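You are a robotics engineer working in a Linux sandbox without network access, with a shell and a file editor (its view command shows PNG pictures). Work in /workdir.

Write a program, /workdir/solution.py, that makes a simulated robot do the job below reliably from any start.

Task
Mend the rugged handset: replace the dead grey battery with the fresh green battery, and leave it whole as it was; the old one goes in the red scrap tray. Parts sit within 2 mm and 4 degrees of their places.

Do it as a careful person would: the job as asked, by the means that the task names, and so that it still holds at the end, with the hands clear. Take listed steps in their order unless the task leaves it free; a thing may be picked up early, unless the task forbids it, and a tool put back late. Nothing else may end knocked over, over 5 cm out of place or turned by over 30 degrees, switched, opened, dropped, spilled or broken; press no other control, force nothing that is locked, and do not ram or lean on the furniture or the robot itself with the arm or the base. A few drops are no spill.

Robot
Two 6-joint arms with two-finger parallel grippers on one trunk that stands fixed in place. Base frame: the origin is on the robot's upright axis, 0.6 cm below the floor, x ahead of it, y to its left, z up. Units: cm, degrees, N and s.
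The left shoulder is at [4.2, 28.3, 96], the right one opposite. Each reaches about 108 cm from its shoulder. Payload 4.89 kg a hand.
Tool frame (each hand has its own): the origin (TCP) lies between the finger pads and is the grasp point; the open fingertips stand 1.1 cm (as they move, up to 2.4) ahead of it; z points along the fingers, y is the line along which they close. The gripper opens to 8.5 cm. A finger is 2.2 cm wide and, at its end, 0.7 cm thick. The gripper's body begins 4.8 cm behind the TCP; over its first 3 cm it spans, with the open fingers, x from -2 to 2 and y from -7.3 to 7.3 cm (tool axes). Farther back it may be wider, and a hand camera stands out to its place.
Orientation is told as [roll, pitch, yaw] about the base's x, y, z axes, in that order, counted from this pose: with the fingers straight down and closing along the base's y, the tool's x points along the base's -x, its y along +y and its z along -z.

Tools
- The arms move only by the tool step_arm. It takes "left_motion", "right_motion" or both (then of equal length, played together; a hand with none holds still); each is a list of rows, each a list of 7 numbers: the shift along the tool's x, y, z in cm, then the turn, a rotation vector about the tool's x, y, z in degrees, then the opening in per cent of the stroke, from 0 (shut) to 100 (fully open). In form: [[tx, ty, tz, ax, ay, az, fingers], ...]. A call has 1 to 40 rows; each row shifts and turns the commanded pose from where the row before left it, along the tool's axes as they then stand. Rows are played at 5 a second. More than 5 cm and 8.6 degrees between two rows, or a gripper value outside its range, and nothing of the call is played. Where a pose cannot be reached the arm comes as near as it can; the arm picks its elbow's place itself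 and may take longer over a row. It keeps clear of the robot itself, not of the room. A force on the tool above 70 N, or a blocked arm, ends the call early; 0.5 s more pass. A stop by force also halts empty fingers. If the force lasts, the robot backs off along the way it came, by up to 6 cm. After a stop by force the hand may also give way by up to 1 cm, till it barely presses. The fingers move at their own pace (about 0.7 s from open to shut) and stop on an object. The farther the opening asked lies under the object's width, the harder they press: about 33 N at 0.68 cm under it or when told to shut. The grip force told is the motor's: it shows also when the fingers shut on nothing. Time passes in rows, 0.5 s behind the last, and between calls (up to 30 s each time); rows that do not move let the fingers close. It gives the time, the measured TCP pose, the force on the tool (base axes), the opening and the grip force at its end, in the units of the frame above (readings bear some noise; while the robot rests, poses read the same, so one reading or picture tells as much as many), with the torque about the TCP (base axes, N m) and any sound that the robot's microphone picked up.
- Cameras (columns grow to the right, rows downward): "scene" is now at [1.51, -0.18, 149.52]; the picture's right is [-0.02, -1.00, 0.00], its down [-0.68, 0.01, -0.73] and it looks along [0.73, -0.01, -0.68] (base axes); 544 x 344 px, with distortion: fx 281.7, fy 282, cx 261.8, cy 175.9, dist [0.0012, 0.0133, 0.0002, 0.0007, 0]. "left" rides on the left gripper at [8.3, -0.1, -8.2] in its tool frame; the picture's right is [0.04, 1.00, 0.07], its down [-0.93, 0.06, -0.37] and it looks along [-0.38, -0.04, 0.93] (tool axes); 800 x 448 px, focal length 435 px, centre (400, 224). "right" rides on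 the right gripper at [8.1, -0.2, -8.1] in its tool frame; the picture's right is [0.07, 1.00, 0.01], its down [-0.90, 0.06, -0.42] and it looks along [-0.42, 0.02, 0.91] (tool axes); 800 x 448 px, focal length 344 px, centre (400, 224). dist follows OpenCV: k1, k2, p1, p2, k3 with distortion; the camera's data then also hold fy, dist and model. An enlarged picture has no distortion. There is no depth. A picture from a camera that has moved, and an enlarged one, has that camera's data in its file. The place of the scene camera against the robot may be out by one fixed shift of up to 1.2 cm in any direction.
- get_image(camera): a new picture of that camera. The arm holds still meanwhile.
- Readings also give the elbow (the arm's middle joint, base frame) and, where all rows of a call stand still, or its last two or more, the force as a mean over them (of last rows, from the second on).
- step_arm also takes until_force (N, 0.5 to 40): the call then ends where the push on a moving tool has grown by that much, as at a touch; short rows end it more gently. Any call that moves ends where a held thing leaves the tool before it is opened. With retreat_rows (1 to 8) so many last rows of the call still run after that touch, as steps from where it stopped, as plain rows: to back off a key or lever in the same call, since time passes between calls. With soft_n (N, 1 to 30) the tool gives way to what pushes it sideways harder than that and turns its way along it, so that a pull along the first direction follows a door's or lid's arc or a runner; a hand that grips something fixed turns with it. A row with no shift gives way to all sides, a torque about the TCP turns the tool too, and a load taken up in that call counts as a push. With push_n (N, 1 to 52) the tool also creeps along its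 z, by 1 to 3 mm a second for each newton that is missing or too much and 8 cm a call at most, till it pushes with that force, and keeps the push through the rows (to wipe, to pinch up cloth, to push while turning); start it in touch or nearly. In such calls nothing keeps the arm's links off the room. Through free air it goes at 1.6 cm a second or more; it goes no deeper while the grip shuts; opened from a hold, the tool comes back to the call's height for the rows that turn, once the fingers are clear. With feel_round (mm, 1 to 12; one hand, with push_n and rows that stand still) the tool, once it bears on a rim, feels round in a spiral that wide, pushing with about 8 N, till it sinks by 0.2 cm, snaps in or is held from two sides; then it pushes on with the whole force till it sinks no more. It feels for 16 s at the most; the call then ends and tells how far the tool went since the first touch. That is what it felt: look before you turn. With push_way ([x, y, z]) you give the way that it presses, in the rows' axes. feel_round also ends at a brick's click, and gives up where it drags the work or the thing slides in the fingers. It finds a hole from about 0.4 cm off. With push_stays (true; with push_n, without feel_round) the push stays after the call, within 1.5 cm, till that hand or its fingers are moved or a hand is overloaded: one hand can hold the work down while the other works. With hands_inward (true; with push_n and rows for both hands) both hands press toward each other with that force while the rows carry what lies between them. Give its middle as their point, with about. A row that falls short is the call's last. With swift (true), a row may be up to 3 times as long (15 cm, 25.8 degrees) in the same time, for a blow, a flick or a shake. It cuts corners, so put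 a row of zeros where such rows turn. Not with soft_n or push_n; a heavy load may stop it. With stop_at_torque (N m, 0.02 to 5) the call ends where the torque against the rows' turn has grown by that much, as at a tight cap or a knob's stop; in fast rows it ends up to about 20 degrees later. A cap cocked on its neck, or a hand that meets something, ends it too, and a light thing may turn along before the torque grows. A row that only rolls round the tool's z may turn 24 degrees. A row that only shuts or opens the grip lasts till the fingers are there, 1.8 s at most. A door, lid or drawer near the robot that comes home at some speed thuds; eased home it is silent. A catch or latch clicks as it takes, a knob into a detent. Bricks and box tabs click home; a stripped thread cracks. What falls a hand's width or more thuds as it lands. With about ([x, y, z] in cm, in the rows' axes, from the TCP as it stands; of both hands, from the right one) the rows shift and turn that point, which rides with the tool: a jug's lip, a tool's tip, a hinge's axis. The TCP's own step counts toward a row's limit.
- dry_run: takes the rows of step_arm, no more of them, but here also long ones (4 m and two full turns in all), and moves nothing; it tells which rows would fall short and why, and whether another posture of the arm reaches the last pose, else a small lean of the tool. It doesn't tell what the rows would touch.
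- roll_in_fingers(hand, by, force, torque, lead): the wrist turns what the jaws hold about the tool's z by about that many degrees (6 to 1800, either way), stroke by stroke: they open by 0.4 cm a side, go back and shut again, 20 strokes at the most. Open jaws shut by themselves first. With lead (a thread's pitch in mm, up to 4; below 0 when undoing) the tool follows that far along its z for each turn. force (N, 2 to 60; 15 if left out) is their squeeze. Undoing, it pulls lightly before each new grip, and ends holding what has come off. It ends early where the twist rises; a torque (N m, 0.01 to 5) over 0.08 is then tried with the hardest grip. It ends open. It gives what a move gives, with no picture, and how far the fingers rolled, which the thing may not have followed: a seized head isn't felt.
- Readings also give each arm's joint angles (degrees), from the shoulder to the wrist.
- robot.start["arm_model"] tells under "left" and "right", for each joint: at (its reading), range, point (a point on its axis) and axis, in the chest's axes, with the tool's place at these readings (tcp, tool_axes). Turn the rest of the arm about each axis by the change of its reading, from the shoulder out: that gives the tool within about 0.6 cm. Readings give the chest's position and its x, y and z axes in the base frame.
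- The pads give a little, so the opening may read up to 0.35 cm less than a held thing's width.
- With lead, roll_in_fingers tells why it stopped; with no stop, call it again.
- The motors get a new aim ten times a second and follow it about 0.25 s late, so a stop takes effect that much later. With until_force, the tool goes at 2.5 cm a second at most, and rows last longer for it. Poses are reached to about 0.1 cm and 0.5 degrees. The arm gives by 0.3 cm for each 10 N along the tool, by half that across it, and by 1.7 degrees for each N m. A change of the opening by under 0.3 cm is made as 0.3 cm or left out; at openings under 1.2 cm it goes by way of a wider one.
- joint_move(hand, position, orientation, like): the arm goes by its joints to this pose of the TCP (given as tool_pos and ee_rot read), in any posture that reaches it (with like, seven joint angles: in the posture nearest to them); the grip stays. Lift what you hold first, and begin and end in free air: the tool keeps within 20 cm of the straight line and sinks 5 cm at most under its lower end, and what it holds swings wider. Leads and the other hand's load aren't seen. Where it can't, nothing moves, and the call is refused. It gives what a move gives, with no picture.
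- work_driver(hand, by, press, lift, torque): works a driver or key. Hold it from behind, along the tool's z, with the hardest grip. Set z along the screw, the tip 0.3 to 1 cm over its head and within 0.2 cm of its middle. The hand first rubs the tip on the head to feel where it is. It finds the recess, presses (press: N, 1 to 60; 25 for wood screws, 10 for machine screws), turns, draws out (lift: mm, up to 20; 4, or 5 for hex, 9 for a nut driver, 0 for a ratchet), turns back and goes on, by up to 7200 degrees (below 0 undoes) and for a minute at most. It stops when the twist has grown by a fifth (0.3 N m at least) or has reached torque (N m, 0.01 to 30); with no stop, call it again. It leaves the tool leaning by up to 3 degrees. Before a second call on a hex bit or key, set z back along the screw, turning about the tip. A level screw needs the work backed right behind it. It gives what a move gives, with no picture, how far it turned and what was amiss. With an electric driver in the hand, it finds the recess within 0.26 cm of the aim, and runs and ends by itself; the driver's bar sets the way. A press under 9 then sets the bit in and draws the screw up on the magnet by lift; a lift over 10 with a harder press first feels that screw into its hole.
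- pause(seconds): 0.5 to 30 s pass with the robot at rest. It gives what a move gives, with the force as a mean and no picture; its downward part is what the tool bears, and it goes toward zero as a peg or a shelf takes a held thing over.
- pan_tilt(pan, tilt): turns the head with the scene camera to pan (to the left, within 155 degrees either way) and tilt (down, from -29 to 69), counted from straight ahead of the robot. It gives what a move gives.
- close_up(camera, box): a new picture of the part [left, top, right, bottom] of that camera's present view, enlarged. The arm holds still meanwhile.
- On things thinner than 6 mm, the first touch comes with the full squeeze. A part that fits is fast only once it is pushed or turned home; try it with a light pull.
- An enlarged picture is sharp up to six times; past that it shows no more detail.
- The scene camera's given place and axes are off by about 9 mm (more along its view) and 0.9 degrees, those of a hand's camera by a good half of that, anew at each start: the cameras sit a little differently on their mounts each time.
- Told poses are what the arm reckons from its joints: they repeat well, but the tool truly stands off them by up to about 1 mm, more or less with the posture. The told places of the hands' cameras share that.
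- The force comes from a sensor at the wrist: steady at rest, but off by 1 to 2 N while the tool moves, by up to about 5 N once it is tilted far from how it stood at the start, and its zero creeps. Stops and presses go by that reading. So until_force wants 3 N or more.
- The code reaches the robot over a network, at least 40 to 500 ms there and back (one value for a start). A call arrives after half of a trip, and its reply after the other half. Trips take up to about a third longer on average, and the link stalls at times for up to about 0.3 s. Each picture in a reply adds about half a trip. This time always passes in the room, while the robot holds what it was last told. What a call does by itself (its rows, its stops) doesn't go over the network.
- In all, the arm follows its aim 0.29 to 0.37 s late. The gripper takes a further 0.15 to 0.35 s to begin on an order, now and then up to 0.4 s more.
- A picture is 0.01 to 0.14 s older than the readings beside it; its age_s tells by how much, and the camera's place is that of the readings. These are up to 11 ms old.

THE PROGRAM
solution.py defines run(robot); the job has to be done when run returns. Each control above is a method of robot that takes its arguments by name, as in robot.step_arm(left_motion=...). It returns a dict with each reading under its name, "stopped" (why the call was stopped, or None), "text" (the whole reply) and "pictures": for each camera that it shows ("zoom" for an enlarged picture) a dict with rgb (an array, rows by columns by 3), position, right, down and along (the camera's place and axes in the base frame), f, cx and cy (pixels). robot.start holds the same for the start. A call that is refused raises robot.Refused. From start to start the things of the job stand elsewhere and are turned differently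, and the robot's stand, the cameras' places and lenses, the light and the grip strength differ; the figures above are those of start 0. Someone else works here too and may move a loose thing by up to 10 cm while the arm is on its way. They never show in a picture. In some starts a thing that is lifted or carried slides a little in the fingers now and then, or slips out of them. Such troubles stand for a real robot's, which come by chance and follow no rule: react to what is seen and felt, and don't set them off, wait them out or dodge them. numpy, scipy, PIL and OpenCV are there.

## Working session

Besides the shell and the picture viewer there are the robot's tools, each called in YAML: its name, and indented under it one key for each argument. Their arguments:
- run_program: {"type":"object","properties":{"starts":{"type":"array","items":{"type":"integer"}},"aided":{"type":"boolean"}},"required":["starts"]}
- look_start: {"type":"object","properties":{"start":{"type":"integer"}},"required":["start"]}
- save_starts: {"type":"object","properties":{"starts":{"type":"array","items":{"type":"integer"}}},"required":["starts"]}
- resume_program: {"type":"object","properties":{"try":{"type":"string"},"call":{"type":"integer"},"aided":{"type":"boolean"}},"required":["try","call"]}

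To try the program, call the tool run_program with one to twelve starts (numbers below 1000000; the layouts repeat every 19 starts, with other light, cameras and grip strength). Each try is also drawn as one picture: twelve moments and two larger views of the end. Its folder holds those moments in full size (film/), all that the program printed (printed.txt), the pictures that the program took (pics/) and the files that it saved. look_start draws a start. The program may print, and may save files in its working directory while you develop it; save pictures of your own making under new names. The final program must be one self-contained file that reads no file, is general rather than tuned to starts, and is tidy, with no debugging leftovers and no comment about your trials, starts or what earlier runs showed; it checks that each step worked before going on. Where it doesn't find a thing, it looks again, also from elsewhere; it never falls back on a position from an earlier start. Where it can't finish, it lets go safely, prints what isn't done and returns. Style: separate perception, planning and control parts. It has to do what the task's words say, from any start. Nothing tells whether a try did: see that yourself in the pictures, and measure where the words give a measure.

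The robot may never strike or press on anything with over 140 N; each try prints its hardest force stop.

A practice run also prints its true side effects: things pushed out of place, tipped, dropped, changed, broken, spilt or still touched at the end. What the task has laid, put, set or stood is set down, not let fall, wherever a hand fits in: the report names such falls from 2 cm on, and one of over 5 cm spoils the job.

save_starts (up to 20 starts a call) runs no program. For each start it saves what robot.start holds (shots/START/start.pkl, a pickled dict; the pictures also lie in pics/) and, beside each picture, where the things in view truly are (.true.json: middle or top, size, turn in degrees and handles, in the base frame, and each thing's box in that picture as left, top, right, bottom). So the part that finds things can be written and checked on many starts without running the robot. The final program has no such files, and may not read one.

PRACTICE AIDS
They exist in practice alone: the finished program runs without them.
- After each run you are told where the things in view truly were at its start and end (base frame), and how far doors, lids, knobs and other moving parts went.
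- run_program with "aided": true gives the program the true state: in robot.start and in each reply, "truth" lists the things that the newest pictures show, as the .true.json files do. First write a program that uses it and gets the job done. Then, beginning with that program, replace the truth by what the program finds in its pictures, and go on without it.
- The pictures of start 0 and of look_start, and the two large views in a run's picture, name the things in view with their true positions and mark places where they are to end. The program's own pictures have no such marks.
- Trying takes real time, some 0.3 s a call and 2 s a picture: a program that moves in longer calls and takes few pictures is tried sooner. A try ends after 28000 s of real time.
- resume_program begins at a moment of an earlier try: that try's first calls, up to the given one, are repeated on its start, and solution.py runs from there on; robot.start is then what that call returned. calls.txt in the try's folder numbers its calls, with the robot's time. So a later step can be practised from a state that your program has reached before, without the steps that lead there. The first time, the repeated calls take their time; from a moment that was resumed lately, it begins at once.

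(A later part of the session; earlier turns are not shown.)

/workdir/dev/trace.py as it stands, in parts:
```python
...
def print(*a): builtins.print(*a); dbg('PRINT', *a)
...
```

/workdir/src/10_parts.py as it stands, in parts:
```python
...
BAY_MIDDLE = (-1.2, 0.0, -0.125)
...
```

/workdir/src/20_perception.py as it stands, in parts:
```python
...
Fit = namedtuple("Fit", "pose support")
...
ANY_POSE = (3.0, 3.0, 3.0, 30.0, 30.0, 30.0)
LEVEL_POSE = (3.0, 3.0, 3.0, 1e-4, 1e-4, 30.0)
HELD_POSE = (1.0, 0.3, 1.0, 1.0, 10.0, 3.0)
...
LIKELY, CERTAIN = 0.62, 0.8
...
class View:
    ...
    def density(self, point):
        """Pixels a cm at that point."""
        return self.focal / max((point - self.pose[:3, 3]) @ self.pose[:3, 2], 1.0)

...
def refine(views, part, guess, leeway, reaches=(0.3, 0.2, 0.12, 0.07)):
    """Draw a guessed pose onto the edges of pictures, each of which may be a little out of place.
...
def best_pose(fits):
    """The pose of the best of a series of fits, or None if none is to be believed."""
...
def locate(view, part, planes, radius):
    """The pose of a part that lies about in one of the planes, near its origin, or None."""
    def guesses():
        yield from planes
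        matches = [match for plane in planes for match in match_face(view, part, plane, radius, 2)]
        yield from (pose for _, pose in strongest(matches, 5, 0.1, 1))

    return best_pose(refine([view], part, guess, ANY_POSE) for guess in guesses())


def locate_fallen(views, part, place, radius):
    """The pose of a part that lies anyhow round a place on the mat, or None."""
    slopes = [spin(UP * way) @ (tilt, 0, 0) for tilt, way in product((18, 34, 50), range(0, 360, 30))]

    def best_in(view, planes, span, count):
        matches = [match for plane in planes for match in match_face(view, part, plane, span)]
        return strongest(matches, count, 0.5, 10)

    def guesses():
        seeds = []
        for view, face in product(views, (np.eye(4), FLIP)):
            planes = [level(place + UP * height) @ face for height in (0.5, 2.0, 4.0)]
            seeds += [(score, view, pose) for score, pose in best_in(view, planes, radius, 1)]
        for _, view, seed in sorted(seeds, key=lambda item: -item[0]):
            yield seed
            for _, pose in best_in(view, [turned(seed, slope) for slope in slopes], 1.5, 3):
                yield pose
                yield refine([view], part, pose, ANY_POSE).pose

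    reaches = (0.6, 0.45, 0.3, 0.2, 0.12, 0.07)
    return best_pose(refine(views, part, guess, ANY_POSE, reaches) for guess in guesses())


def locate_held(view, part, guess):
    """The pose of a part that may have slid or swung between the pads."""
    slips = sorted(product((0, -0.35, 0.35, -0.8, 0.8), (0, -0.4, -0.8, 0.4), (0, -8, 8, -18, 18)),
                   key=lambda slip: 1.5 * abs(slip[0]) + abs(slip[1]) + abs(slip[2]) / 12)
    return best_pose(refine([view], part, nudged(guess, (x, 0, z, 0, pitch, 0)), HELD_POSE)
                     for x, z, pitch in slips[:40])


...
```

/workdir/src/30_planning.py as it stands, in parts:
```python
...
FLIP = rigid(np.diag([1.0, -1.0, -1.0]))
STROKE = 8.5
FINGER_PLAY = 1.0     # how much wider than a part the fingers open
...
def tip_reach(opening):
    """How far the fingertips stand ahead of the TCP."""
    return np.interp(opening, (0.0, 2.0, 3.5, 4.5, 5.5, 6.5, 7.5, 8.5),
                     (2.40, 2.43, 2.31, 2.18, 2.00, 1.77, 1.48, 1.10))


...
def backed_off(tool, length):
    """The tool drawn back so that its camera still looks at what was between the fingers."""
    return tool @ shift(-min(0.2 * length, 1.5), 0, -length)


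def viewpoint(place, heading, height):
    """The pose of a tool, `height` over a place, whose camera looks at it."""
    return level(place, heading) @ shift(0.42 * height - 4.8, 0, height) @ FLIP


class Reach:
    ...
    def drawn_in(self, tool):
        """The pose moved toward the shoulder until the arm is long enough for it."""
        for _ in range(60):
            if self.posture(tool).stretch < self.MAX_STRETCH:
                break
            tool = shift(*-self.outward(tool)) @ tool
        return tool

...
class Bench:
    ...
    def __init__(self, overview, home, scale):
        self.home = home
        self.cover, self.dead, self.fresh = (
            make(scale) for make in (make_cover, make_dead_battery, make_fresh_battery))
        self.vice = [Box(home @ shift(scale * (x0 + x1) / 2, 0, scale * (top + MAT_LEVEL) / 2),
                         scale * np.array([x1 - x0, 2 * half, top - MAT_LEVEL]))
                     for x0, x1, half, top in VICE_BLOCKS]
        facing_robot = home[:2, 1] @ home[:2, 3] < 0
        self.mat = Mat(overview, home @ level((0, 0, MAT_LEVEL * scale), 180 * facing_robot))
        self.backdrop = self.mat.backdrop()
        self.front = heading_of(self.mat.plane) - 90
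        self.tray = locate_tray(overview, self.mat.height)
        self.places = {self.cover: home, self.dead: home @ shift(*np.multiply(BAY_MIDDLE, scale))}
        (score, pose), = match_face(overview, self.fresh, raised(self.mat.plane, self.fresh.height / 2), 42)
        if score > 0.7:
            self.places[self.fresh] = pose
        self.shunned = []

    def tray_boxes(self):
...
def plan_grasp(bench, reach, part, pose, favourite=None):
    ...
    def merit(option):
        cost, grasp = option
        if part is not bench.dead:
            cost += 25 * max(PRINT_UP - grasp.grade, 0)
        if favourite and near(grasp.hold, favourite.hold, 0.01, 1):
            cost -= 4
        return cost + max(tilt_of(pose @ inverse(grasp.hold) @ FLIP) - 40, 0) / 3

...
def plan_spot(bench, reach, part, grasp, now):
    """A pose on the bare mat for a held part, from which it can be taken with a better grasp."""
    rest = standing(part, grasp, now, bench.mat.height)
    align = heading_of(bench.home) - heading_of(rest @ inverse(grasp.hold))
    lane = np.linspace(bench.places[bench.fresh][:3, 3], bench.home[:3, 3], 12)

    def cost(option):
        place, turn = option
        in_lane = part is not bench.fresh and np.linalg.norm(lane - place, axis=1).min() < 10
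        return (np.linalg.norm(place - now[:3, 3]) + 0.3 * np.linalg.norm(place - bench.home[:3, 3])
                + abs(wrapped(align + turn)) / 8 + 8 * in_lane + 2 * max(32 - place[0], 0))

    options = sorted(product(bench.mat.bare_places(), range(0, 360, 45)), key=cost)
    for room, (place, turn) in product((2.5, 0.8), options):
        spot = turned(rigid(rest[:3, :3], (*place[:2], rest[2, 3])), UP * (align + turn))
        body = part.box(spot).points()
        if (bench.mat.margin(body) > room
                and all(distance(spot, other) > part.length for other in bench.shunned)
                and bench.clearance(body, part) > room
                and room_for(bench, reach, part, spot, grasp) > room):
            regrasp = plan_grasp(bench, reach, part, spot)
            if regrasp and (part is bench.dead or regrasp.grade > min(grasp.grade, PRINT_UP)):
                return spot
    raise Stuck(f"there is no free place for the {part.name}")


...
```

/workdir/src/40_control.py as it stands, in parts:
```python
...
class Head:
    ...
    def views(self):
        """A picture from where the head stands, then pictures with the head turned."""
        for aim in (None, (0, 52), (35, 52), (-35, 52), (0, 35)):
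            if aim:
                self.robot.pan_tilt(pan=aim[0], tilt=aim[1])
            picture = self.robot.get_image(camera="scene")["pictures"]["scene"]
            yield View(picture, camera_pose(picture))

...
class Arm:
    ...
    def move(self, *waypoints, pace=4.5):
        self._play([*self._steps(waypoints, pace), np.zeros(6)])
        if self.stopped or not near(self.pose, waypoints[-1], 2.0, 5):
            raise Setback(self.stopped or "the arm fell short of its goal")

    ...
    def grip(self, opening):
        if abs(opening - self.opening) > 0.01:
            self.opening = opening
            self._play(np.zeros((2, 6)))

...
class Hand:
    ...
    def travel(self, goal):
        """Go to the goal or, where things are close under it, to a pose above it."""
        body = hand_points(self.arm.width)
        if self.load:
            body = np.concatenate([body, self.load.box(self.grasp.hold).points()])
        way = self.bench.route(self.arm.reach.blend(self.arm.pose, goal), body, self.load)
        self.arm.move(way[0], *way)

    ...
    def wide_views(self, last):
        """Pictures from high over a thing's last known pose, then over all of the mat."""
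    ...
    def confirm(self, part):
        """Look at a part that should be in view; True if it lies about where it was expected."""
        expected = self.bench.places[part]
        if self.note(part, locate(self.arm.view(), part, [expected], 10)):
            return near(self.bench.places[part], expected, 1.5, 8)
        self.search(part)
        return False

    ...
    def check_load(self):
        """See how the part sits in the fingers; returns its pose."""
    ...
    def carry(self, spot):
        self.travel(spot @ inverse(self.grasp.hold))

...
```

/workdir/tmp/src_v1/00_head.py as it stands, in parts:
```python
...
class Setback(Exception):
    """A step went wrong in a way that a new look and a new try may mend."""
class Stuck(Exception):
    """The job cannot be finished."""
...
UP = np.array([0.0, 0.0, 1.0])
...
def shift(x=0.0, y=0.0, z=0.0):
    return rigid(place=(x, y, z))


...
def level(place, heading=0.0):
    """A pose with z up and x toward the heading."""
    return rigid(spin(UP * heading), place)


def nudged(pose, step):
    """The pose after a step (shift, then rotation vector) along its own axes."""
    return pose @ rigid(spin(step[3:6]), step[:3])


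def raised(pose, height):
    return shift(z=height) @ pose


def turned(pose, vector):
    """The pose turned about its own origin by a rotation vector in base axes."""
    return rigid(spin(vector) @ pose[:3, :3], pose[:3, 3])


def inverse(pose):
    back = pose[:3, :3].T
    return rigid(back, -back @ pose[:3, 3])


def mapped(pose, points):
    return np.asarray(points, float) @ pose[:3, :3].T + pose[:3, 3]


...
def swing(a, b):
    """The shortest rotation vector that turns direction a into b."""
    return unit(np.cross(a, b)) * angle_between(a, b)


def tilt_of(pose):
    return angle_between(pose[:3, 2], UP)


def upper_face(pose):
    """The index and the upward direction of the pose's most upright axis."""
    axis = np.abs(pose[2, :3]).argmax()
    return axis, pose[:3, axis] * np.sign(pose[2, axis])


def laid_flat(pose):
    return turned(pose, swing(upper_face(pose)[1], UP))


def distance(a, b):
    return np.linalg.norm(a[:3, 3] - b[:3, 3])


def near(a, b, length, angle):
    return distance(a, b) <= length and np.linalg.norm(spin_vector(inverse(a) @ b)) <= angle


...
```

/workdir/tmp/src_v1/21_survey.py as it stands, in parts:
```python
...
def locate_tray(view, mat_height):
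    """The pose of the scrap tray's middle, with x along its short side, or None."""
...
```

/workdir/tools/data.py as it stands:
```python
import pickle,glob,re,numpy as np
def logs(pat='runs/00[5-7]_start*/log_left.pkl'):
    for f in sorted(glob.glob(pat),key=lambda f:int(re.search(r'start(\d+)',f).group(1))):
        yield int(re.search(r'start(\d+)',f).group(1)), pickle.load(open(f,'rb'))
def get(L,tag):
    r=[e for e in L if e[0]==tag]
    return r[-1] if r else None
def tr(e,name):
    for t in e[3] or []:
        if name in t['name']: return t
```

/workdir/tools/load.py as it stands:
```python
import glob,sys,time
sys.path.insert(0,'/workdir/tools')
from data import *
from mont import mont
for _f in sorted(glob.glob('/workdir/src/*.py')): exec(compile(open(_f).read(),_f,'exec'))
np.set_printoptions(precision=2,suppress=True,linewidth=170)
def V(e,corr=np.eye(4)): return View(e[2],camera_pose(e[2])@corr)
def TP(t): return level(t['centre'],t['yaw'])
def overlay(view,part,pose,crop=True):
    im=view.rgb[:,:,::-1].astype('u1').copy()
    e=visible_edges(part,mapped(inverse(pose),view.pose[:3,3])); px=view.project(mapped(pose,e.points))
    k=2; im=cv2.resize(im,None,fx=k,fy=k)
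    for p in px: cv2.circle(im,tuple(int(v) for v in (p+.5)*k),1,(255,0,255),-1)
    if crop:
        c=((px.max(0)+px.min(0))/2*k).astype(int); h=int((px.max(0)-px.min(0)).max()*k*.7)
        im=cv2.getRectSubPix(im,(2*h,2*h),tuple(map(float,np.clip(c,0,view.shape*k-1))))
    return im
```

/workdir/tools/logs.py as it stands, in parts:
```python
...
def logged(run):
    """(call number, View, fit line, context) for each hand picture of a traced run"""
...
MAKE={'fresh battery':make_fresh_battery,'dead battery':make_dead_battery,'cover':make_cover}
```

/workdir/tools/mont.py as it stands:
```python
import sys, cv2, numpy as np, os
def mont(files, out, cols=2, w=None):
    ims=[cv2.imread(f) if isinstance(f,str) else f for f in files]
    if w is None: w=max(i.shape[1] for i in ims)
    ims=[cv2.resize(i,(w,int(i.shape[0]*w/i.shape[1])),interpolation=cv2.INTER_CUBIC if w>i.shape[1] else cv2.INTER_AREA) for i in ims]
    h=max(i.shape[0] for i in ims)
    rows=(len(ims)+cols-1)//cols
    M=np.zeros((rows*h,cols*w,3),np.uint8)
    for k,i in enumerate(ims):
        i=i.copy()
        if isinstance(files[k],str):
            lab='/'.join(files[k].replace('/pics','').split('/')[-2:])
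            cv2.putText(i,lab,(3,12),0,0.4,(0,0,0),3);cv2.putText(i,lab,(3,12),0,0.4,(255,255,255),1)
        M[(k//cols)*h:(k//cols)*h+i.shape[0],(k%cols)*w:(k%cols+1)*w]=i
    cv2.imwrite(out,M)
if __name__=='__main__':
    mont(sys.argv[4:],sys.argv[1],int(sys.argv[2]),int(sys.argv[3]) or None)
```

```bash
cd /workdir && cat src/40_control.py
```

```text
# ======================================================================================
# Control
# ======================================================================================

FINGERS_DOWN = np.diag([-1.0, 1.0, -1.0])
MAX_ROWS, MAX_ROW_TURN = 40, 8.4
TOUCH_FORCE, MAX_PRESS = 5.0, 52.0


class Head:
    """The scene camera."""

    def __init__(self, robot):
        self.robot = robot

    def views(self):
        """A picture from where the head stands, then pictures with the head turned."""
        for aim in (None, (0, 52), (35, 52), (-35, 52), (0, 35)):
            if aim:
                self.robot.pan_tilt(pan=aim[0], tilt=aim[1])
            picture = self.robot.get_image(camera="scene")["pictures"]["scene"]
            yield View(picture, camera_pose(picture))

    def close_up(self, view, place, radius):
        half = np.minimum(radius * view.density(place) / view.shape[0], 0.5) * view.shape
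        middle = np.clip(view.project(place), half, view.shape - half)
        box = [int(edge) for edge in (*(middle - half), *(middle + half))]
        picture = self.robot.close_up(camera="scene", box=box)["pictures"]["zoom"]
        return View(picture, camera_pose(picture))


class Arm:
    """One arm with its gripper and its camera. Every move starts from the measured pose."""

    def __init__(self, robot, side):
        self.robot, self.side = robot, side
        self.reach = Reach(robot.start, side)
        self.mount = np.eye(4)
        self._read(robot.start)
        self.opening = STROKE

    def _read(self, reply):
        turn = Rotation.from_euler("xyz", reply[f"{self.side}_ee_rot"], degrees=True)
        self.pose = rigid(turn.as_matrix() @ FINGERS_DOWN, reply[f"{self.side}_tool_pos"])
        self.width = reply[f"{self.side}_gripper_width"]
        self.push = reply[f"{self.side}_force"][2]
        self.stopped, self.report = reply["stopped"], reply["text"]

    def _play(self, steps, **options):
        rows = [[*map(float, step), float(100 * self.opening / STROKE)] for step in steps]
        for first in range(0, len(rows), MAX_ROWS):
            options[f"{self.side}_motion"] = rows[first:first + MAX_ROWS]
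            self._read(self.robot.step_arm(**options))
            if self.stopped:
                break

    def _steps(self, waypoints, pace):
        steps = []
        for start, goal in zip([self.pose, *waypoints], waypoints):
            way = inverse(start) @ goal
            turn = spin_vector(way)
            count = int(max(distance(start, goal) / pace, np.linalg.norm(turn) / MAX_ROW_TURN)) + 1
            steps += [np.r_[spin(-turn * k / count) @ way[:3, 3], turn] / count for k in range(count)]
        return steps

    def move(self, *waypoints, pace=4.5):
        self._play([*self._steps(waypoints, pace), np.zeros(6)])
        if self.stopped or not near(self.pose, waypoints[-1], 2.0, 5):
            raise Setback(self.stopped or "the arm fell short of its goal")

    def sweep_to(self, goal):
        """Go straight through free air, as near to the goal as the arm reaches."""
        self.move(*self.reach.blend(self.pose, self.reach.drawn_in(goal))[1:])

    def feel(self, goal, pace):
        """Move toward the goal; True if a touch ended the move."""
        self._play(self._steps([goal], pace), until_force=TOUCH_FORCE)
        return bool(self.stopped)

    def grip(self, opening):
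        if abs(opening - self.opening) > 0.01:
            self.opening = opening
            self._play(np.zeros((2, 6)))

    def park(self):
        """Go up and back, out of the scene camera's sight."""
        place = self.reach.shoulder * (1, 1.1, 1) + (24, 0, 22)
        self.sweep_to(raised(self.pose, place[2] - 2 - self.pose[2, 3]))
        self.sweep_to(rigid(FINGERS_DOWN, place))

    def view(self):
        picture = self.robot.get_image(camera=self.side)["pictures"][self.side]
        return View(picture, camera_pose(picture) @ self.mount)

    def touch_top(self, part, pose, doubt):
        """Touch the middle of a level part with shut fingers; returns the height of its top."""
        contact = raised(pose, part.height / 2 + tip_reach(0)) @ FLIP
        self.grip(0)
        self.move(raised(contact, doubt))
        if not self.feel(raised(contact, -doubt), 0.11):
            raise Setback(f"the {part.name} was not felt where it was seen")
        return self.pose[2, 3] - tip_reach(0)


class Hand:
    """Finds, takes, carries and sets down parts with one arm, and checks each of these."""

    def __init__(self, arm, bench):
        self.arm, self.bench = arm, bench
        self.load = self.grasp = None

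    def travel(self, goal):
        """Go to the goal or, where things are close under it, to a pose above it."""
        body = hand_points(self.arm.width)
        if self.load:
            body = np.concatenate([body, self.load.box(self.grasp.hold).points()])
        way = self.bench.route(self.arm.reach.blend(self.arm.pose, goal), body, self.load)
        self.arm.move(way[0], *way)

    # ---- Finding

    def wide_views(self, last):
        """Pictures from high over a thing's last known pose, then over all of the mat."""
        bench = self.bench
        stations = [(last[:3, 3], turn) for turn in (70, -70)] if last is not None else []
        stations += [(mapped(bench.mat.plane, (x, y, 0)), 0)
                     for x, y in ((0, -10), (20, -10), (15, 6), (-5, 6), (-28, 4), (-28, -10))]
        self.arm.grip(STROKE)
        for place, turn in stations:
            place = np.r_[place[:2], bench.mat.height]
            self.travel(self.arm.reach.drawn_in(viewpoint(place, bench.front + turn, 20)))
            yield self.arm.view(), place

    def note(self, part, pose):
        """Keep a pose that a picture gave, if the part can lie there."""
        if pose is None or not -0.7 < pose[2, 3] - self.bench.mat.height < 7:
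            return False
        flat = laid_flat(pose)
        self.bench.places[part] = flat if near(pose, flat, 1, 3) else pose
        return True

    def search(self, part):
        for view, place in self.wide_views(self.bench.places.get(part)):
            planes = [level(place + UP * height) for height in (0.5, 2.2, 4.0)]
            if self.note(part, locate(view, part, planes, 22)):
                return
        raise Stuck(f"the {part.name} is nowhere to be seen")

    def search_tray(self):
        for view, _ in self.wide_views(self.bench.tray):
            tray = locate_tray(view, self.bench.mat.height)
            if tray is not None:
                self.bench.tray = tray
                return
        raise Stuck("the scrap tray is nowhere to be seen")

    def confirm(self, part):
        """Look at a part that should be in view; True if it lies about where it was expected."""
        expected = self.bench.places[part]
        if self.note(part, locate(self.arm.view(), part, [expected], 10)):
            return near(self.bench.places[part], expected, 1.5, 8)
        self.search(part)
        return False

    # ---- Taking

    def choose_grasp(self, part, favourite=None):
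        grasp = plan_grasp(self.bench, self.arm.reach, part, self.bench.places[part], favourite)
        if grasp is None:
            raise Stuck(f"the {part.name} is out of reach")
        return grasp

    def approach(self, part):
        """Bring the open fingers close over a part, following it if it has been moved."""
        grasp = self.choose_grasp(part)
        for attempt in range(7):
            tool = inverse(grasp.hold)
            self.arm.grip(grasp.width + FINGER_PLAY)
            self.travel(backed_off(self.bench.places[part] @ tool, 8))
            steady = self.confirm(part)
            better = self.choose_grasp(part, grasp)
            if steady and (attempt > 2 or near(better.hold, grasp.hold, 0.01, 1)):
                self.arm.move(self.bench.places[part] @ tool @ shift(z=-2.5), pace=1.5)
                if self.confirm(part):
                    return grasp
                better = self.choose_grasp(part)
            grasp = better
        raise Setback(f"the {part.name} is not where it was seen")

    def take(self, part, grasp):
        """Grip the part as deep as may be: feel for what it lies on, and shut just above that."""
        arm = self.arm
        tool = self.bench.places[part] @ inverse(grasp.hold)
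        spare = tip_reach(grasp.width) - tip_reach(arm.opening) + TIP_GAP
        if arm.feel(tool @ shift(z=-1.4), 0.4) or arm.feel(tool @ shift(z=spare + 0.4), 0.14):
            felt = arm.pose @ shift(z=-spare)
            if (inverse(felt) @ tool)[2, 3] > 0.4:
                raise Setback(f"the fingers did not get down beside the {part.name}")
            tool = felt
        arm.move(tool)
        arm.grip(0)
        if abs(arm.width - grasp.width) > 0.3:
            arm.grip(grasp.width + FINGER_PLAY)
            raise Setback(f"the fingers did not close on the {part.name}")
        self.load, self.grasp = part, grasp

    def holding(self):
        return self.load is not None and abs(self.arm.width - self.grasp.width) < 0.45

    def check_load(self):
        """See how the part sits in the fingers; returns its pose."""
        pose = None
        if self.holding():
            pose = locate_held(self.arm.view(), self.load, self.arm.pose @ self.grasp.hold)
        if pose is None:
            raise Setback(f"the {self.load.name} has slipped")
        self.grasp = self.grasp._replace(hold=inverse(self.arm.pose) @ pose)
        return pose

    def pick(self, part):
        self.take(part, self.approach(part))

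    def pick_square(self, part):
        """Take a part as the handset needs it, after laying it out afresh if need be."""
        for _ in range(5):
            self.pick(part)
            if self.grasp.grade == SQUARE:
                return
            self.lay_aside()
        raise Setback(f"the {part.name} cannot be taken squarely")

    def pull_loose(self):
        """Draw the gripped part straight up, out of its catches."""
        arm, start = self.arm, self.arm.pose
        arm.move(raised(start, 1.7), pace=0.2)
        if distance(arm.pose, start) < 1.0:
            name = self.load.name
            self.let_go()
            raise Setback(f"the {name} did not come loose")

    # ---- Setting down

    def carry(self, spot):
        self.travel(spot @ inverse(self.grasp.hold))

    def lower(self, spot, tolerance):
        """Lower the held part toward a pose until it rests; True if it got that low."""
        for height, pace in ((1.4, 0.5), (0.7, 0.2), (-0.7, 0.1)):
            self.check_load()
            if self.arm.feel(raised(spot, height) @ inverse(self.grasp.hold), pace):
                return self.check_load()[2, 3] - spot[2, 3] < tolerance
        return False

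    def let_go(self):
        self.bench.places[self.load] = self.arm.pose @ self.grasp.hold
        self.load = None
        self.arm.grip(self.grasp.width + FINGER_PLAY)
        self.withdraw()

    def withdraw(self):
        self.arm.move(self.arm.pose @ shift(z=-2.5), self.arm.reach.drawn_in(backed_off(self.arm.pose, 8)), pace=2)

    def lay_aside(self):
        """Set the held part down on a free place of the mat."""
        part = self.load
        spot = plan_spot(self.bench, self.arm.reach, part, self.grasp, self.arm.pose @ self.grasp.hold)
        self.carry(spot)
        if not self.lower(spot, 0.4):
            self.bench.shunned.append(spot)
            raise Setback(f"something lies where the {part.name} was to go")
        self.let_go()
        self.confirm(part)

    def lay_in_tray(self):
        """Set the held part down in the scrap tray, following the tray if it has been moved."""
        bench, part = self.bench, self.load

        def spot():
            return plan_tray_spot(bench, self.arm.reach, part, self.grasp, self.arm.pose @ self.grasp.hold)

        for _ in range(4):
            self.carry(raised(spot(), TRAY_SIZE[2] + 0.7))
            expected, tray = bench.tray, locate_tray(self.arm.view(), bench.mat.height)
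            bench.tray = tray
            if tray is None or distance(tray, expected) < 1.0:
                break
        if tray is None or not self.lower(spot(), 0.5):
            bench.tray = None
            raise Setback("the scrap tray is not where it was seen")
        self.let_go()
        bench.places[part] = laid_flat(bench.places[part])
        self.confirm(part)

    def insert(self, seat, tolerance):
        """Lay the held part into its seat on the handset; where it rides up, try close by."""
        part = self.load
        self.carry(seat)
        for x, y in ((0, 0), (0, 0), (0.12, 0), (-0.12, 0), (0, 0.12), (0, -0.12)):
            if self.lower(seat @ shift(x, y), tolerance):
                self.let_go()
                self.confirm(part)
                return
            self.arm.move(raised(self.arm.pose, 1.6))
        raise Setback(f"the {part.name} did not go into its seat")

    def press_home(self, part, seat):
        """Press on a part, a little harder each time, until it is heard to snap in."""
        arm = self.arm
        arm.touch_top(part, seat, 0.8)
        for _ in range(14):
            if "snap" in arm.report or arm.push > MAX_PRESS:
                break
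            arm.move(raised(arm.pose, -0.2))
        snapped = "snap" in arm.report
        arm.move(raised(arm.pose, 2.5))
        if not snapped and arm.touch_top(part, seat, 0.8) > seat[2, 3] + part.height / 2 + 0.08:
            raise Setback(f"the {part.name} did not snap in")
        self.withdraw()
        arm.grip(STROKE)
        self.confirm(part)

    def recover(self):
        """End with an empty hand, clear of the work, and with its last load found."""
        if self.holding():
            self.lay_aside()
            return
        lost, self.load = self.load, None
        if lost:
            self.bench.places[lost] = self.arm.pose @ self.grasp.hold
        self.withdraw()
        if lost:
            self.search(lost)
```

```bash
cd /workdir && cat src/50_job.py; cat dev/trace.py; cat dev/fuzz.py
```

```text
# ======================================================================================
# The job
# ======================================================================================

class Job:
    """The steps of the repair. Each looks first, so that it may be tried again after a setback."""

    ATTEMPTS = 8

    def __init__(self, robot):
        self.head = Head(robot)
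        self.arms = [Arm(robot, side) for side in ("left", "right")]
        self.setbacks = (Setback, robot.Refused)
        self.bench = self.hand = self.bay = None

    def steps(self):
        return [("find the handset, the fresh battery and the scrap tray", self.survey),
                ("take the cover off", self.remove_cover),
                ("put the dead battery in the scrap tray", self.scrap_dead_battery),
                ("lay the fresh battery in the handset", self.fit_fresh_battery),
                ("put the cover back on", self.refit_cover)]

    def persist(self, step):
        for attempt in range(self.ATTEMPTS):
            try:
                if attempt and self.hand:
                    self.hand.recover()
                return step()
            except self.setbacks as setback:
                print(f"Setback: {setback}")
        raise Stuck("too many setbacks")

    def spot_handset(self):
        """The scene camera's overview of the bench, and the cover's pose if it had nominal size."""
        cover = make_cover(1.0)
        for view in self.head.views():
            for place in cover_candidates(view)[:4]:
                zoom = self.head.close_up(view, place, 16)
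                pose = locate(zoom, cover, depth_planes(zoom, place, 0.24), 4)
                if pose is not None and tilt_of(pose) < 15:
                    return self.head.close_up(view, pose[:3, 3], 50), laid_flat(pose)
        raise Stuck("the handset is nowhere to be seen")

    @staticmethod
    def measure_handset(arm, rough):
        """Calibrate the hand's camera on the fitted cover; returns the cover's pose and scale."""
        cover, pose, own = rough.cover, rough.home, heading_of(rough.home)
        side = np.sign(wrapped(own - rough.front))
        views, poses = [], []
        for heading, height in ((rough.front, 25), (rough.front - 60 * side, 10),
                                (rough.front + 20 * side, 9), (own, 16), (own, 8)):
            arm.sweep_to(viewpoint(pose[:3, 3], heading, height))
            view = arm.view()
            pose = locate(view, cover, [pose, *depth_planes(view, pose[:3, 3], 0.16 if views else 0.32)],
                          4 if views else 10)
            if pose is None:
                raise Setback("the hand's camera did not find the cover")
            views.append(view)
            poses.append(pose)
        correction, home, scale = calibrate(views, cover, poses)
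        cover = make_cover(scale)
        rise = arm.touch_top(cover, home, 2.1) - cover.height / 2 - home[2, 3]
        arm.mount = arm.mount @ inverse(view.pose) @ raised(view.pose, rise) @ correction
        arm.move(raised(arm.pose, 2))
        return raised(home, rise), scale

    def survey(self):
        for arm in self.arms:
            arm.park()
            arm.grip(STROKE)
        overview, spotted = self.spot_handset()
        rough = Bench(overview, spotted, 1.0)
        arm = min(self.arms, key=lambda candidate: candidate.reach.strain(rough))
        home, scale = self.measure_handset(arm, rough)
        overview.align(spotted[:3, 3], home[:3, 3])
        self.bench = Bench(overview, home, scale)
        self.hand = Hand(arm, self.bench)
        if self.bench.fresh not in self.bench.places:
            self.hand.search(self.bench.fresh)
        if self.bench.tray is None:
            self.hand.search_tray()

    def remove_cover(self):
        bench, hand = self.bench, self.hand
        if bench.places[bench.cover][2, 3] < bench.mat.height + bench.cover.height:
            return
        hand.pick(bench.cover)
        hand.pull_loose()
        hand.lay_aside()

    def scrap_dead_battery(self):
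        bench, hand = self.bench, self.hand
        if bench.tray is None:
            hand.search_tray()
        if bench.in_tray(bench.dead):
            return
        grasp = hand.approach(bench.dead)
        if self.bay is None:
            self.bay = laid_flat(bench.places[bench.dead])
        hand.take(bench.dead, grasp)
        hand.lay_in_tray()
        if not bench.in_tray(bench.dead):
            raise Setback("the dead battery does not lie in the scrap tray")

    def fit_fresh_battery(self):
        bench, hand = self.bench, self.hand
        hand.pick_square(bench.fresh)
        hand.insert(self.bay, 0.15)
        if not near(bench.places[bench.fresh], self.bay, 0.25, 2.5):
            raise Setback("the fresh battery does not lie flat in its bay")

    def refit_cover(self):
        bench, hand = self.bench, self.hand
        hand.pick_square(bench.cover)
        hand.insert(bench.home, 0.28)
        hand.press_home(bench.cover, bench.home)
        if not near(bench.places[bench.cover], bench.home, 0.2, 2.5):
            raise Setback("the cover does not sit as it did")

    def leave(self):
        """Set down what is still held, and lift the hand clear of the bench."""
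        hand = self.hand
        try:
            if hand and hand.holding():
                hand.arm.feel(raised(hand.arm.pose, -15), 0.3)
                hand.let_go()
            for arm in [hand.arm] if hand else self.arms:
                arm.park()
        except self.setbacks as setback:
            print(f"The hand did not get all the way back: {setback}")


def run(robot):
    job = Job(robot)
    remaining = job.steps()
    try:
        while remaining:
            job.persist(remaining[0][1])
            remaining.pop(0)
        print("Done: the handset is whole with the fresh battery, and the dead one is in the tray.")
    except Stuck as reason:
        print(f"Stopped: {reason}. Not done: {'; '.join(name for name, _ in remaining)}.")
    job.leave()


# ---- development wrapper
import builtins, time, traceback, pickle
np.set_printoptions(precision=2, suppress=True, linewidth=200)
_LOG = open('debug.txt', 'w')
def dbg(*a): builtins.print(*a, file=_LOG, flush=True)
def print(*a): builtins.print(*a); dbg('PRINT', *a)
def _fmt(x):
    if isinstance(x, np.ndarray) and x.shape == (4, 4): return '<%s h%.1f t%.1f>' % (x[:3, 3], heading_of(x), tilt_of(x))
    if isinstance(x, Part): return x.name
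    if isinstance(x, Grasp): return 'Grasp(%s w%.2f %s)' % (_fmt(x.hold), x.width, x.grade)
    if isinstance(x, (float, np.floating)): return '%.3f' % x
    if isinstance(x, tuple): return '(' + ', '.join(map(_fmt, x)) + ')'
    if isinstance(x, (int, bool, str, np.bool_)) or x is None: return str(x)
    return '.'
def _wrap(owner, name, before=True):
    f = getattr(owner, name) if owner else globals()[name]
    def g(*a, **k):
        if before: dbg('>', name, *[s for s in map(_fmt, a) if s != '.'])
        t = time.process_time(); r = f(*a, **k)
        if r is not None or not before: dbg('  <', name, _fmt(r), 'cpu %.1f' % (time.process_time() - t))
        return r
    if owner: setattr(owner, name, g)
    else: globals()[name] = g
for _n in 'search search_tray confirm approach take pull_loose lower let_go lay_aside lay_in_tray insert press_home recover turn_over'.split():
    if hasattr(Hand, _n): _wrap(Hand, _n)
for _n in 'survey remove_cover scrap_dead_battery fit_fresh_battery refit_cover leave'.split(): _wrap(Job, _n)
_wrap(Arm, 'touch_top'); _wrap(Reach, 'strain', False)
_wrap(Hand, 'choose_grasp', False)
for _n in 'locate_tray plan_spot plan_tray_spot calibrate'.split(): _wrap(None, _n, False)
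_best = best_pose
def best_pose(fits):
    seen = []
    def it():
        for f in fits: seen.append(f.support); yield f
    r = _best(it()); dbg('  fit', _fmt(r), 'support %.2f of %d' % (max(seen, default=0), len(seen))); return r
class _Robot:
    hook = None
    def __init__(s, r): s.r = r; s.start = r.start; s.Refused = r.Refused; s.n = 0; s.known = {}; s.time = 0
    def __getattr__(s, name):
        def call(**k):
            r = getattr(s.r, name)(**k); s.n += 1
            if name == 'step_arm':
                h = 'left' if 'left_motion' in k else 'right'; s.time = r['time']
                extra = [x[:110] for x in r['text'].split('\n') if not x.startswith(('time', 'left_', 'right_', 'chest', 'head', 'left joints', 'right joints'))]
                dbg('   #%d %.1f' % (s.n, r['time']), h[0], len(k[h + '_motion']), 'feel' if 'until_force' in k else '', r[h + '_tool_pos'], r[h + '_ee_rot'], 'F', r[h + '_force'], 'w', r[h + '_gripper_width'], 'j7', r[h + '_joint angles'][6], *extra)
            else: dbg('   #%d' % s.n, name, k.get('camera', k))
            for t in r.get('truth') or []:
                if 'batter' in t['name'] or 'scrap' in t['name']:
                    v = (t['centre'], t['yaw'], t['tilt'])
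                    if s.known.get(t['name']) != v: s.known[t['name']] = v; dbg('          TRUE', t['name'], *v)
            return r
        return call
_view = Arm.view
_VIEWS = {}
def _v(self):
    v = _view(self); _VIEWS[self.robot.n] = (v.pose, self.pose, v.focal); return v
Arm.view = _v
_run = run
def run(robot):
    r = _Robot(robot)
    try: _run(r)
    except Exception: print(traceback.format_exc())
    pickle.dump(_VIEWS, open('views.pkl', 'wb'))
    print('calls', r.n, 'time', r.time)


# ---- deliberate drops, to collect pictures of odd poses
def true_of(robot, part):
    return robot.known[{'fresh battery': 'fresh green battery', 'dead battery': 'dead grey battery', 'cover': 'yellow battery cover'}[part.name]]

def oracle(views, part, t):
    c, yaw, tilt = t; best = (0, None)
    for az in range(0, 360, 12):
        R = spin(spin(UP * az) @ (tilt, 0, 0)); p = rigid(R, c)
        yaws = [yaw] if abs(R[2, 0]) < 0.97 else range(0, 360, 12)
        for y in yaws:
            g = turned(p, UP * (y - heading_of(p)))
            fits = [refine([v], part, g, (.05, .05, .05, 5, 5, 5)) for v in views]
            sc = sum(f.support for f in fits)
            if sc > best[0]: best = (sc, max(fits, key=lambda f: f.support).pose)
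        if tilt in (0, 180): break
    return best[1]

def drop(job, part, rng):
    b, hand, arm = job.bench, job.hand, job.hand.arm
    for _ in range(200):
        kind = rng.random()
        if kind < .5: frame, x, y = b.home, rng.uniform(-9, 11), rng.choice([-1, 1]) * rng.uniform(2, 5)
        elif kind < .75: frame, x, y = b.home, rng.choice([-1, 1]) * rng.uniform(7, 12), rng.uniform(-3, 3)
        elif kind < .85: frame, x, y = b.home, rng.uniform(-6, 6), rng.uniform(-2, 2)
        else: frame, x, y = b.tray, np.sign((b.home[:3, 3] - b.tray[:3, 3]) @ b.tray[:3, 0]) * rng.uniform(2.5, 7), rng.uniform(-4, 4)
        now = arm.pose @ hand.grasp.hold
        flat = turned(now, swing(now[:3, 2] * np.sign(-hand.grasp.hold[2, 2]), UP))
        flat = turned(flat, UP * (heading_of(b.home) - heading_of(flat) + rng.normal() * 50))
        spot = rigid(flat[:3, :3], (*mapped(frame, (x, y, 0))[:2], b.mat.height + rng.uniform(4.5, 6)))
        if arm.reach.covers(spot @ inverse(hand.grasp.hold)): break
    hand.carry(spot)
    b.places[part] = arm.pose @ hand.grasp.hold
    arm.grip(STROKE); hand.load = None
    hand.withdraw()

def _run(robot):
    job = Job(robot); job.survey(); job.persist(job.remove_cover)
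    b, hand, arm = job.bench, job.hand, job.hand.arm
    rng = np.random.default_rng(int(b.home[0, 3] * 1000))
    data = []
    try:
        for k in range(12):
            part = (b.dead, b.fresh)[k // 6]
            try:
                hand.pick(part)
                drop(job, part, rng)
            except Setback as e:
                print('setback', e); arm.grip(STROKE); hand.load = None; hand.withdraw()
            except Stuck as e:
                print('stuck', e); continue
            views = []
            for turn in (70, 0, -70):
                place = np.r_[b.places[part][:2, 3], b.mat.height]
                hand.travel(arm.reach.drawn_in(viewpoint(place, b.front + turn, 20))); views.append(arm.view())
            t = true_of(robot, part); pose = oracle(views, part, t)
            print(part.name[:1], t[2])
            data.append(dict(name=part.name, scale=b.cover.length / 13.2, mat=b.mat.height, place=place, true=t, pose=pose, home=b.home,
                             views=[(np.uint8(v.rgb), v.pose, v.focal) for v in views]))
            if pose is not None: b.places[part] = pose
    finally:
        pickle.dump(data, open('drops.pkl', 'wb'))
```

```bash
cd /workdir && cat tools/logs.py tools/drops.py tools/t7.py tools/brief.sh; ls runs | tail -40; du -sh runs; df -h . | tail -1
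```

```text
exec(open('/workdir/tools/load.py').read())
import pickle,re,os
def logged(run):
    """(call number, View, fit line, context) for each hand picture of a traced run"""
    vs=pickle.load(open(run+'/views.pkl','rb'))
    pics=[f for f in sorted(glob.glob(run+'/pics/*.png'),key=lambda f:int(os.path.basename(f).split('_')[0])) if re.search('(left|right).png',f) and '/000_' not in f]
    lines=open(run+'/debug.txt').read().split('\n'); k=0; ctx=''; part='cover'; scale=1
    for i,l in enumerate(lines):
        if l.startswith('>'):
            ctx=l.split()[1]
            for n in ('cover','dead battery','fresh battery'):
                if ctx in('confirm','search','take') and n in l: part=n
        m=re.search(r'calibrate.*, ([0-9.]+)\)',l)
        if m: scale=float(m.group(1))
        m=re.match(r'\s+#(\d+) get_image (left|right)',l)
        if m:
            n=int(m.group(1))
            if k>=len(pics): return
            f=pics[k]; k+=1
            nxt=[x for x in lines[i+1:i+6] if 'TRUE' not in x][0]
            pose,tool,fo=vs[n]
            v=View(dict(rgb=cv2.imread(f)[:,:,::-1],f=fo,cx=400,cy=224),pose); v.file=f; v.tool=tool
            m=re.search(r'fit <\[(.*?)\] h(\S+) t(\S+)> support (\S+)',nxt)
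            fit=(level(list(map(float,m.group(1).split())),float(m.group(2))),float(m.group(3)),float(m.group(4))) if m else None
            yield n,v,fit,ctx,part,scale
MAKE={'fresh battery':make_fresh_battery,'dead battery':make_dead_battery,'cover':make_cover}
exec(open('/workdir/tools/load.py').read())
import pickle
def drops(pattern='runs/*/drops.pkl'):
    for f in sorted(glob.glob('/workdir/'+pattern)):
        for k,d in enumerate(pickle.load(open(f,'rb'))):
            d['id']=f.split('/')[-2].replace('_start','/')+':%d'%k
            d['part']={'fresh battery':make_fresh_battery,'dead battery':make_dead_battery,'cover':make_cover}[d['name']](d['scale'])
            d['V']=[View(dict(rgb=r,f=fo,cx=400,cy=224),p) for r,p,fo in d['views']]
            yield d
exec(open('/workdir/tools/drops.py').read())
_best=best_pose
def best_pose(fits):
    global seen
    seen=[]
    def it():
        for f in fits: seen.append(f); yield f
    return _best(it())
def err(p,q):
    a=np.linalg.norm(spin_vector(inverse(p)@q))
    if q[2,2]<0: a=min(a,np.linalg.norm(spin_vector(inverse(p@level((0,0,0),180))@q)))
    return distance(p,q),a
for d in drops():
    if len(sys.argv)>1 and not any(a in d['id'] for a in sys.argv[1:]): continue
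    t=time.time(); p=locate_fallen(d['V'],d['part'],d['place'],14)
    wrong=max([f.support for f in seen if err(f.pose,d['pose'])[0]>.4 or err(f.pose,d['pose'])[1]>8],default=0)
    print(d['id'],d['name'][0],d['true'][2],'%.1fs'%(time.time()-t),'None' if p is None else '%.2f %.1f'%err(p,d['pose']),'sup %.2f n%d wrong %.2f'%(max(f.support for f in seen),len(seen),wrong))
#!/bin/bash
# condensed log
grep -v -E "get_image|> confirm|< confirm True|< approach|< lower True" "$1/debug.txt" | sed -e 's/the force on the tool changed by as much.*/TOUCH/' -e 's/; the commanded pose.*//' -e 's/ cpu .*//' -e 's/ j7 [-0-9.]*//' | cut -c1-170
006_start10
006_start11
006_start12
006_start13
006_start14
006_start3
006_start4
006_start5
006_start6
006_start7
006_start8
006_start9
010_start4
011_start1
011_start4
012_start0
012_start10
012_start2
012_start3
012_start5
012_start6
012_start7
012_start8
012_start9
013_start11
013_start12
013_start13
013_start14
013_start15
013_start16
013_start17
013_start18
014_start101
014_start102
014_start103
015_start1
016_start20
016_start24
016_start26
016_start32
1.6G	runs
/dev/vda        252G  3.2G   78G   4% /
```

```bash
cd /workdir && cat tools/load.py && cat > tools/t11.py <<'EOF'
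exec(open('/workdir/tools/logs.py').read())
rows=[]
for run in sorted(glob.glob('/workdir/runs/01[234]_*')):
    if not os.path.exists(run+'/views.pkl'): continue
    for n,v,fit,ctx,part,scale in logged(run):
        if ctx!='confirm' or fit is None: continue
        P=MAKE[part](scale)
        a=refine([v],P,fit[0],ANY_POSE); b=refine([v],P,laid_flat(a.pose),LEVEL_POSE)
        rows.append((tilt_of(a.pose),a.support,b.support,distance(a.pose,b.pose)))
        if tilt_of(a.pose)>2.0 or a.support-b.support>0.03: print(run[-12:],n,part,'t %.1f sup %.2f level %.2f d %.2f'%rows[-1], 'dens %.0f'%v.density(a.pose[:3,3]))
r=np.array(rows); print(len(r), np.percentile(r[:,1]-r[:,2],[50,90,99]), np.percentile(r[:,1],[1,10,50]))
EOF
python3 tools/t11.py 2>&1 | tail -70
```

```text
import glob,sys,time
sys.path.insert(0,'/workdir/tools')
from data import *
from mont import mont
for _f in sorted(glob.glob('/workdir/src/*.py')): exec(compile(open(_f).read(),_f,'exec'))
np.set_printoptions(precision=2,suppress=True,linewidth=170)
def V(e,corr=np.eye(4)): return View(e[2],camera_pose(e[2])@corr)
def TP(t): return level(t['centre'],t['yaw'])
def overlay(view,part,pose,crop=True):
    im=view.rgb[:,:,::-1].astype('u1').copy()
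    e=visible_edges(part,mapped(inverse(pose),view.pose[:3,3])); px=view.project(mapped(pose,e.points))
    k=2; im=cv2.resize(im,None,fx=k,fy=k)
    for p in px: cv2.circle(im,tuple(int(v) for v in (p+.5)*k),1,(255,0,255),-1)
    if crop:
        c=((px.max(0)+px.min(0))/2*k).astype(int); h=int((px.max(0)-px.min(0)).max()*k*.7)
        im=cv2.getRectSubPix(im,(2*h,2*h),tuple(map(float,np.clip(c,0,view.shape*k-1))))
    return im
s/012_start0 63 dead battery t 2.5 sup 0.72 level 0.76 d 0.12 dens 23
s/012_start0 82 fresh battery t 1.6 sup 0.84 level 0.81 d 0.07 dens 23
s/012_start2 79 fresh battery t 11.6 sup 0.93 level 0.79 d 0.19 dens 19
s/012_start2 81 fresh battery t 11.5 sup 0.97 level 0.54 d 0.24 dens 26
s/012_start7 65 fresh battery t 0.9 sup 0.96 level 0.93 d 0.06 dens 22
/013_start12 63 dead battery t 24.5 sup 0.53 level 0.44 d 0.38 dens 23
/013_start12 66 dead battery t 7.4 sup 0.37 level 0.37 d 0.27 dens 23
/013_start12 68 dead battery t 3.5 sup 0.40 level 0.40 d 0.07 dens 30
/013_start12 84 dead battery t 17.9 sup 0.15 level 0.19 d 0.40 dens 22
/013_start12 86 dead battery t 10.2 sup 0.41 level 0.36 d 0.32 dens 32
/013_start12 104 fresh battery t 3.2 sup 0.84 level 0.77 d 0.35 dens 23
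/013_start14 65 fresh battery t 2.5 sup 0.84 level 0.84 d 0.21 dens 20
/013_start14 79 fresh battery t 2.4 sup 0.85 level 0.84 d 0.26 dens 19
/013_start14 101 fresh battery t 24.5 sup 0.83 level 0.61 d 0.38 dens 20
/013_start14 103 fresh battery t 9.6 sup 0.61 level 0.44 d 0.13 dens 26
/013_start17 67 fresh battery t 0.6 sup 0.94 level 0.90 d 0.10 dens 23
245 [0.   0.02 0.16] [0.4  0.85 0.94]
```

```bash
cd /workdir && python3 - <<'EOF'
import re
def sub(path, old, new):
    s=open(path).read(); assert s.count(old)==1,(path,old,s.count(old)); open(path,'w').write(s.replace(old,new))
P='src/20_perception.py'
sub(P,'''def best_pose(fits):
    """The pose of the best of a series of fits, or None if none is to be believed."""
    best = Fit(None, LIKELY)
    for fit in fits:
        best = max(best, fit, key=lambda item: item.support)
        if best.support > CERTAIN:
            break
    return best.pose
''','''def best_fit(fits):
    """The best of a series of fits; its pose is None if none is to be believed."""
    best = Fit(None, LIKELY)
    for fit in fits:
        best = max(best, fit, key=lambda item: item.support)
        if best.support > CERTAIN:
            break
    return best


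def settled(views, part, fit):
    """The fit's pose, or that of the part lying flat where the pictures bear this out as well."""
    if fit.pose is None:
        return None
    flat = laid_flat(fit.pose)
    if abs(fit.pose[2, 2]) > 0.97:
        rival = refine(views, part, flat, LEVEL_POSE)
        if rival.support > fit.support - 0.04:
            return rival.pose
    return flat if near(fit.pose, flat, 1, 3) else fit.pose
''')
sub(P,'''    return best_pose(refine([view], part, guess, ANY_POSE) for guess in guesses())
''','''    fit = best_fit(refine([view], part, guess, ANY_POSE) for guess in guesses())
    return settled([view], part, fit)
''')
sub(P,'''    return best_pose(refine(views, part, guess, ANY_POSE, reaches) for guess in guesses())
''','''    fit = best_fit(refine(views, part, guess, ANY_POSE, reaches) for guess in guesses())
    return settled(views, part, fit)
''')
sub(P,'''    return best_pose(refine([view], part, nudged(guess, (x, 0, z, 0, pitch, 0)), HELD_POSE)
                     for x, z, pitch in slips[:40])
''','''    return best_fit(refine([view], part, nudged(guess, (x, 0, z, 0, pitch, 0)), HELD_POSE)
                    for x, z, pitch in slips[:40]).pose
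''')
sub('src/00_head.py','''def upper_face(pose):
    """The index and the upward direction of the pose's most upright axis."""
    axis = np.abs(pose[2, :3]).argmax()
    return axis, pose[:3, axis] * np.sign(pose[2, axis])


def laid_flat(pose):
    return turned(pose, swing(upper_face(pose)[1], UP))
''','''def laid_flat(pose):
    """The pose with its most upright axis made vertical."""
    axis = pose[:3, np.abs(pose[2, :3]).argmax()]
    return turned(pose, swing(axis * np.sign(axis[2]), UP))
''')
L='src/30_planning.py'
sub(L,'''        self.places = {self.cover: home, self.dead: home @ shift(*np.multiply(BAY_MIDDLE, scale))}
''','''        self.bay = home @ shift(*np.multiply(BAY_MIDDLE, scale))
        self.places = {self.cover: home, self.dead: self.bay}
''')
sub(L,'''        self.shunned = []
''','''        self.blocked_spots, self.failed_grips = [], []
''')
sub(L,'for other in bench.shunned','for other in bench.blocked_spots')
sub(L,'''        cost, grasp = option
        if part is not bench.dead:''','''        cost, grasp = option
        tool = pose @ inverse(grasp.hold)
        cost += 6 * sum(near(tool, other, 1.0, 10) for other in bench.failed_grips) ** 2
        if part is not bench.dead:''')
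sub(L,'''max(tilt_of(pose @ inverse(grasp.hold) @ FLIP) - 40, 0) / 3''','''max(tilt_of(tool @ FLIP) - 40, 0) / 3''')
C='src/40_control.py'
s=open(C).read()
a=s.index('    def wide_views(self, last):'); b=s.index('    def confirm(self, part):')
s=s[:a]+'''    def stations(self, last):
        """Places to look at: where a thing was last known to be, then all over the mat."""
        mat = self.bench.mat
        if last is not None:
            yield np.r_[last[:2, 3], mat.height]
        for x, y in ((0, -10), (20, -10), (15, 6), (-5, 6), (-28, 4), (-24, -10)):
            yield mapped(mat.plane, (x, y, 0))

    def look_round(self, place):
        """Pictures of a place from high above it, from three sides."""
        self.arm.grip(STROKE)
        for turn in (70, 0, -70):
            self.travel(self.arm.reach.drawn_in(viewpoint(place, self.bench.front + turn, 20)))
            yield self.arm.view()

    def note(self, part, pose):
        """Keep a pose that a picture gave, if the part can lie there."""
        if pose is None or not -0.7 < pose[2, 3] - self.bench.mat.height < 8:
            return False
        self.bench.places[part] = pose
        return True

    def search(self, part):
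        for place in self.stations(self.bench.places.get(part)):
            if self.note(part, locate_fallen(list(self.look_round(place)), part, place, 14)):
                return
        raise Stuck(f"the {part.name} is nowhere to be seen")

    def search_tray(self):
        for place in self.stations(self.bench.tray):
            for view in self.look_round(place):
                self.bench.tray = locate_tray(view, self.bench.mat.height)
                if self.bench.tray is not None:
                    return
        raise Stuck("the scrap tray is nowhere to be seen")

'''+s[b:]
s=s.replace('''        self.search(part)
        return False

''','''        self.search(part)
        return False

    def inspect(self, part):
        """Take a close look at a part that lies level."""
        self.arm.grip(STROKE)
        self.travel(backed_off(raised(self.bench.places[part], 2) @ FLIP, 8))
        self.confirm(part)

''')
s=s.replace('''            if (inverse(felt) @ tool)[2, 3] > 0.4:
                raise''','''            if (inverse(felt) @ tool)[2, 3] > 0.4:
                self.bench.failed_grips.append(tool)
                raise''')
s=s.replace('''            arm.grip(grasp.width + FINGER_PLAY)
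            raise Setback(f"the fingers did not close''','''            self.bench.failed_grips.append(tool)
            arm.grip(grasp.width + FINGER_PLAY)
            raise Setback(f"the fingers did not close''')
s=s.replace('self.bench.shunned.append','self.bench.blocked_spots.append')
s=s.replace('''        self.arm.move(way[0], *way)
''','''        self.arm.move(way[0], *way, pace=3.0 if self.load else 4.5)
''')
s=s.replace('''        self.carry(seat)
        for x, y in''','''        self.carry(seat)
        self.check_load()
        if self.grasp.hold[2, 3] + part.height / 2 < tip_reach(self.grasp.width) - 0.08:
            raise Setback(f"the fingertips stand out below the {part.name}")
        for x, y in''')
open(C,'w').write(s)
EOF
grep -n "blend" src/*.py
```

```text
src/30_planning.py:87:    def blend(self, start, goal):
src/40_control.py:73:        self.move(*self.reach.blend(self.pose, self.reach.drawn_in(goal))[1:])
src/40_control.py:117:        way = self.bench.route(self.arm.reach.blend(self.arm.pose, goal), body, self.load)
```

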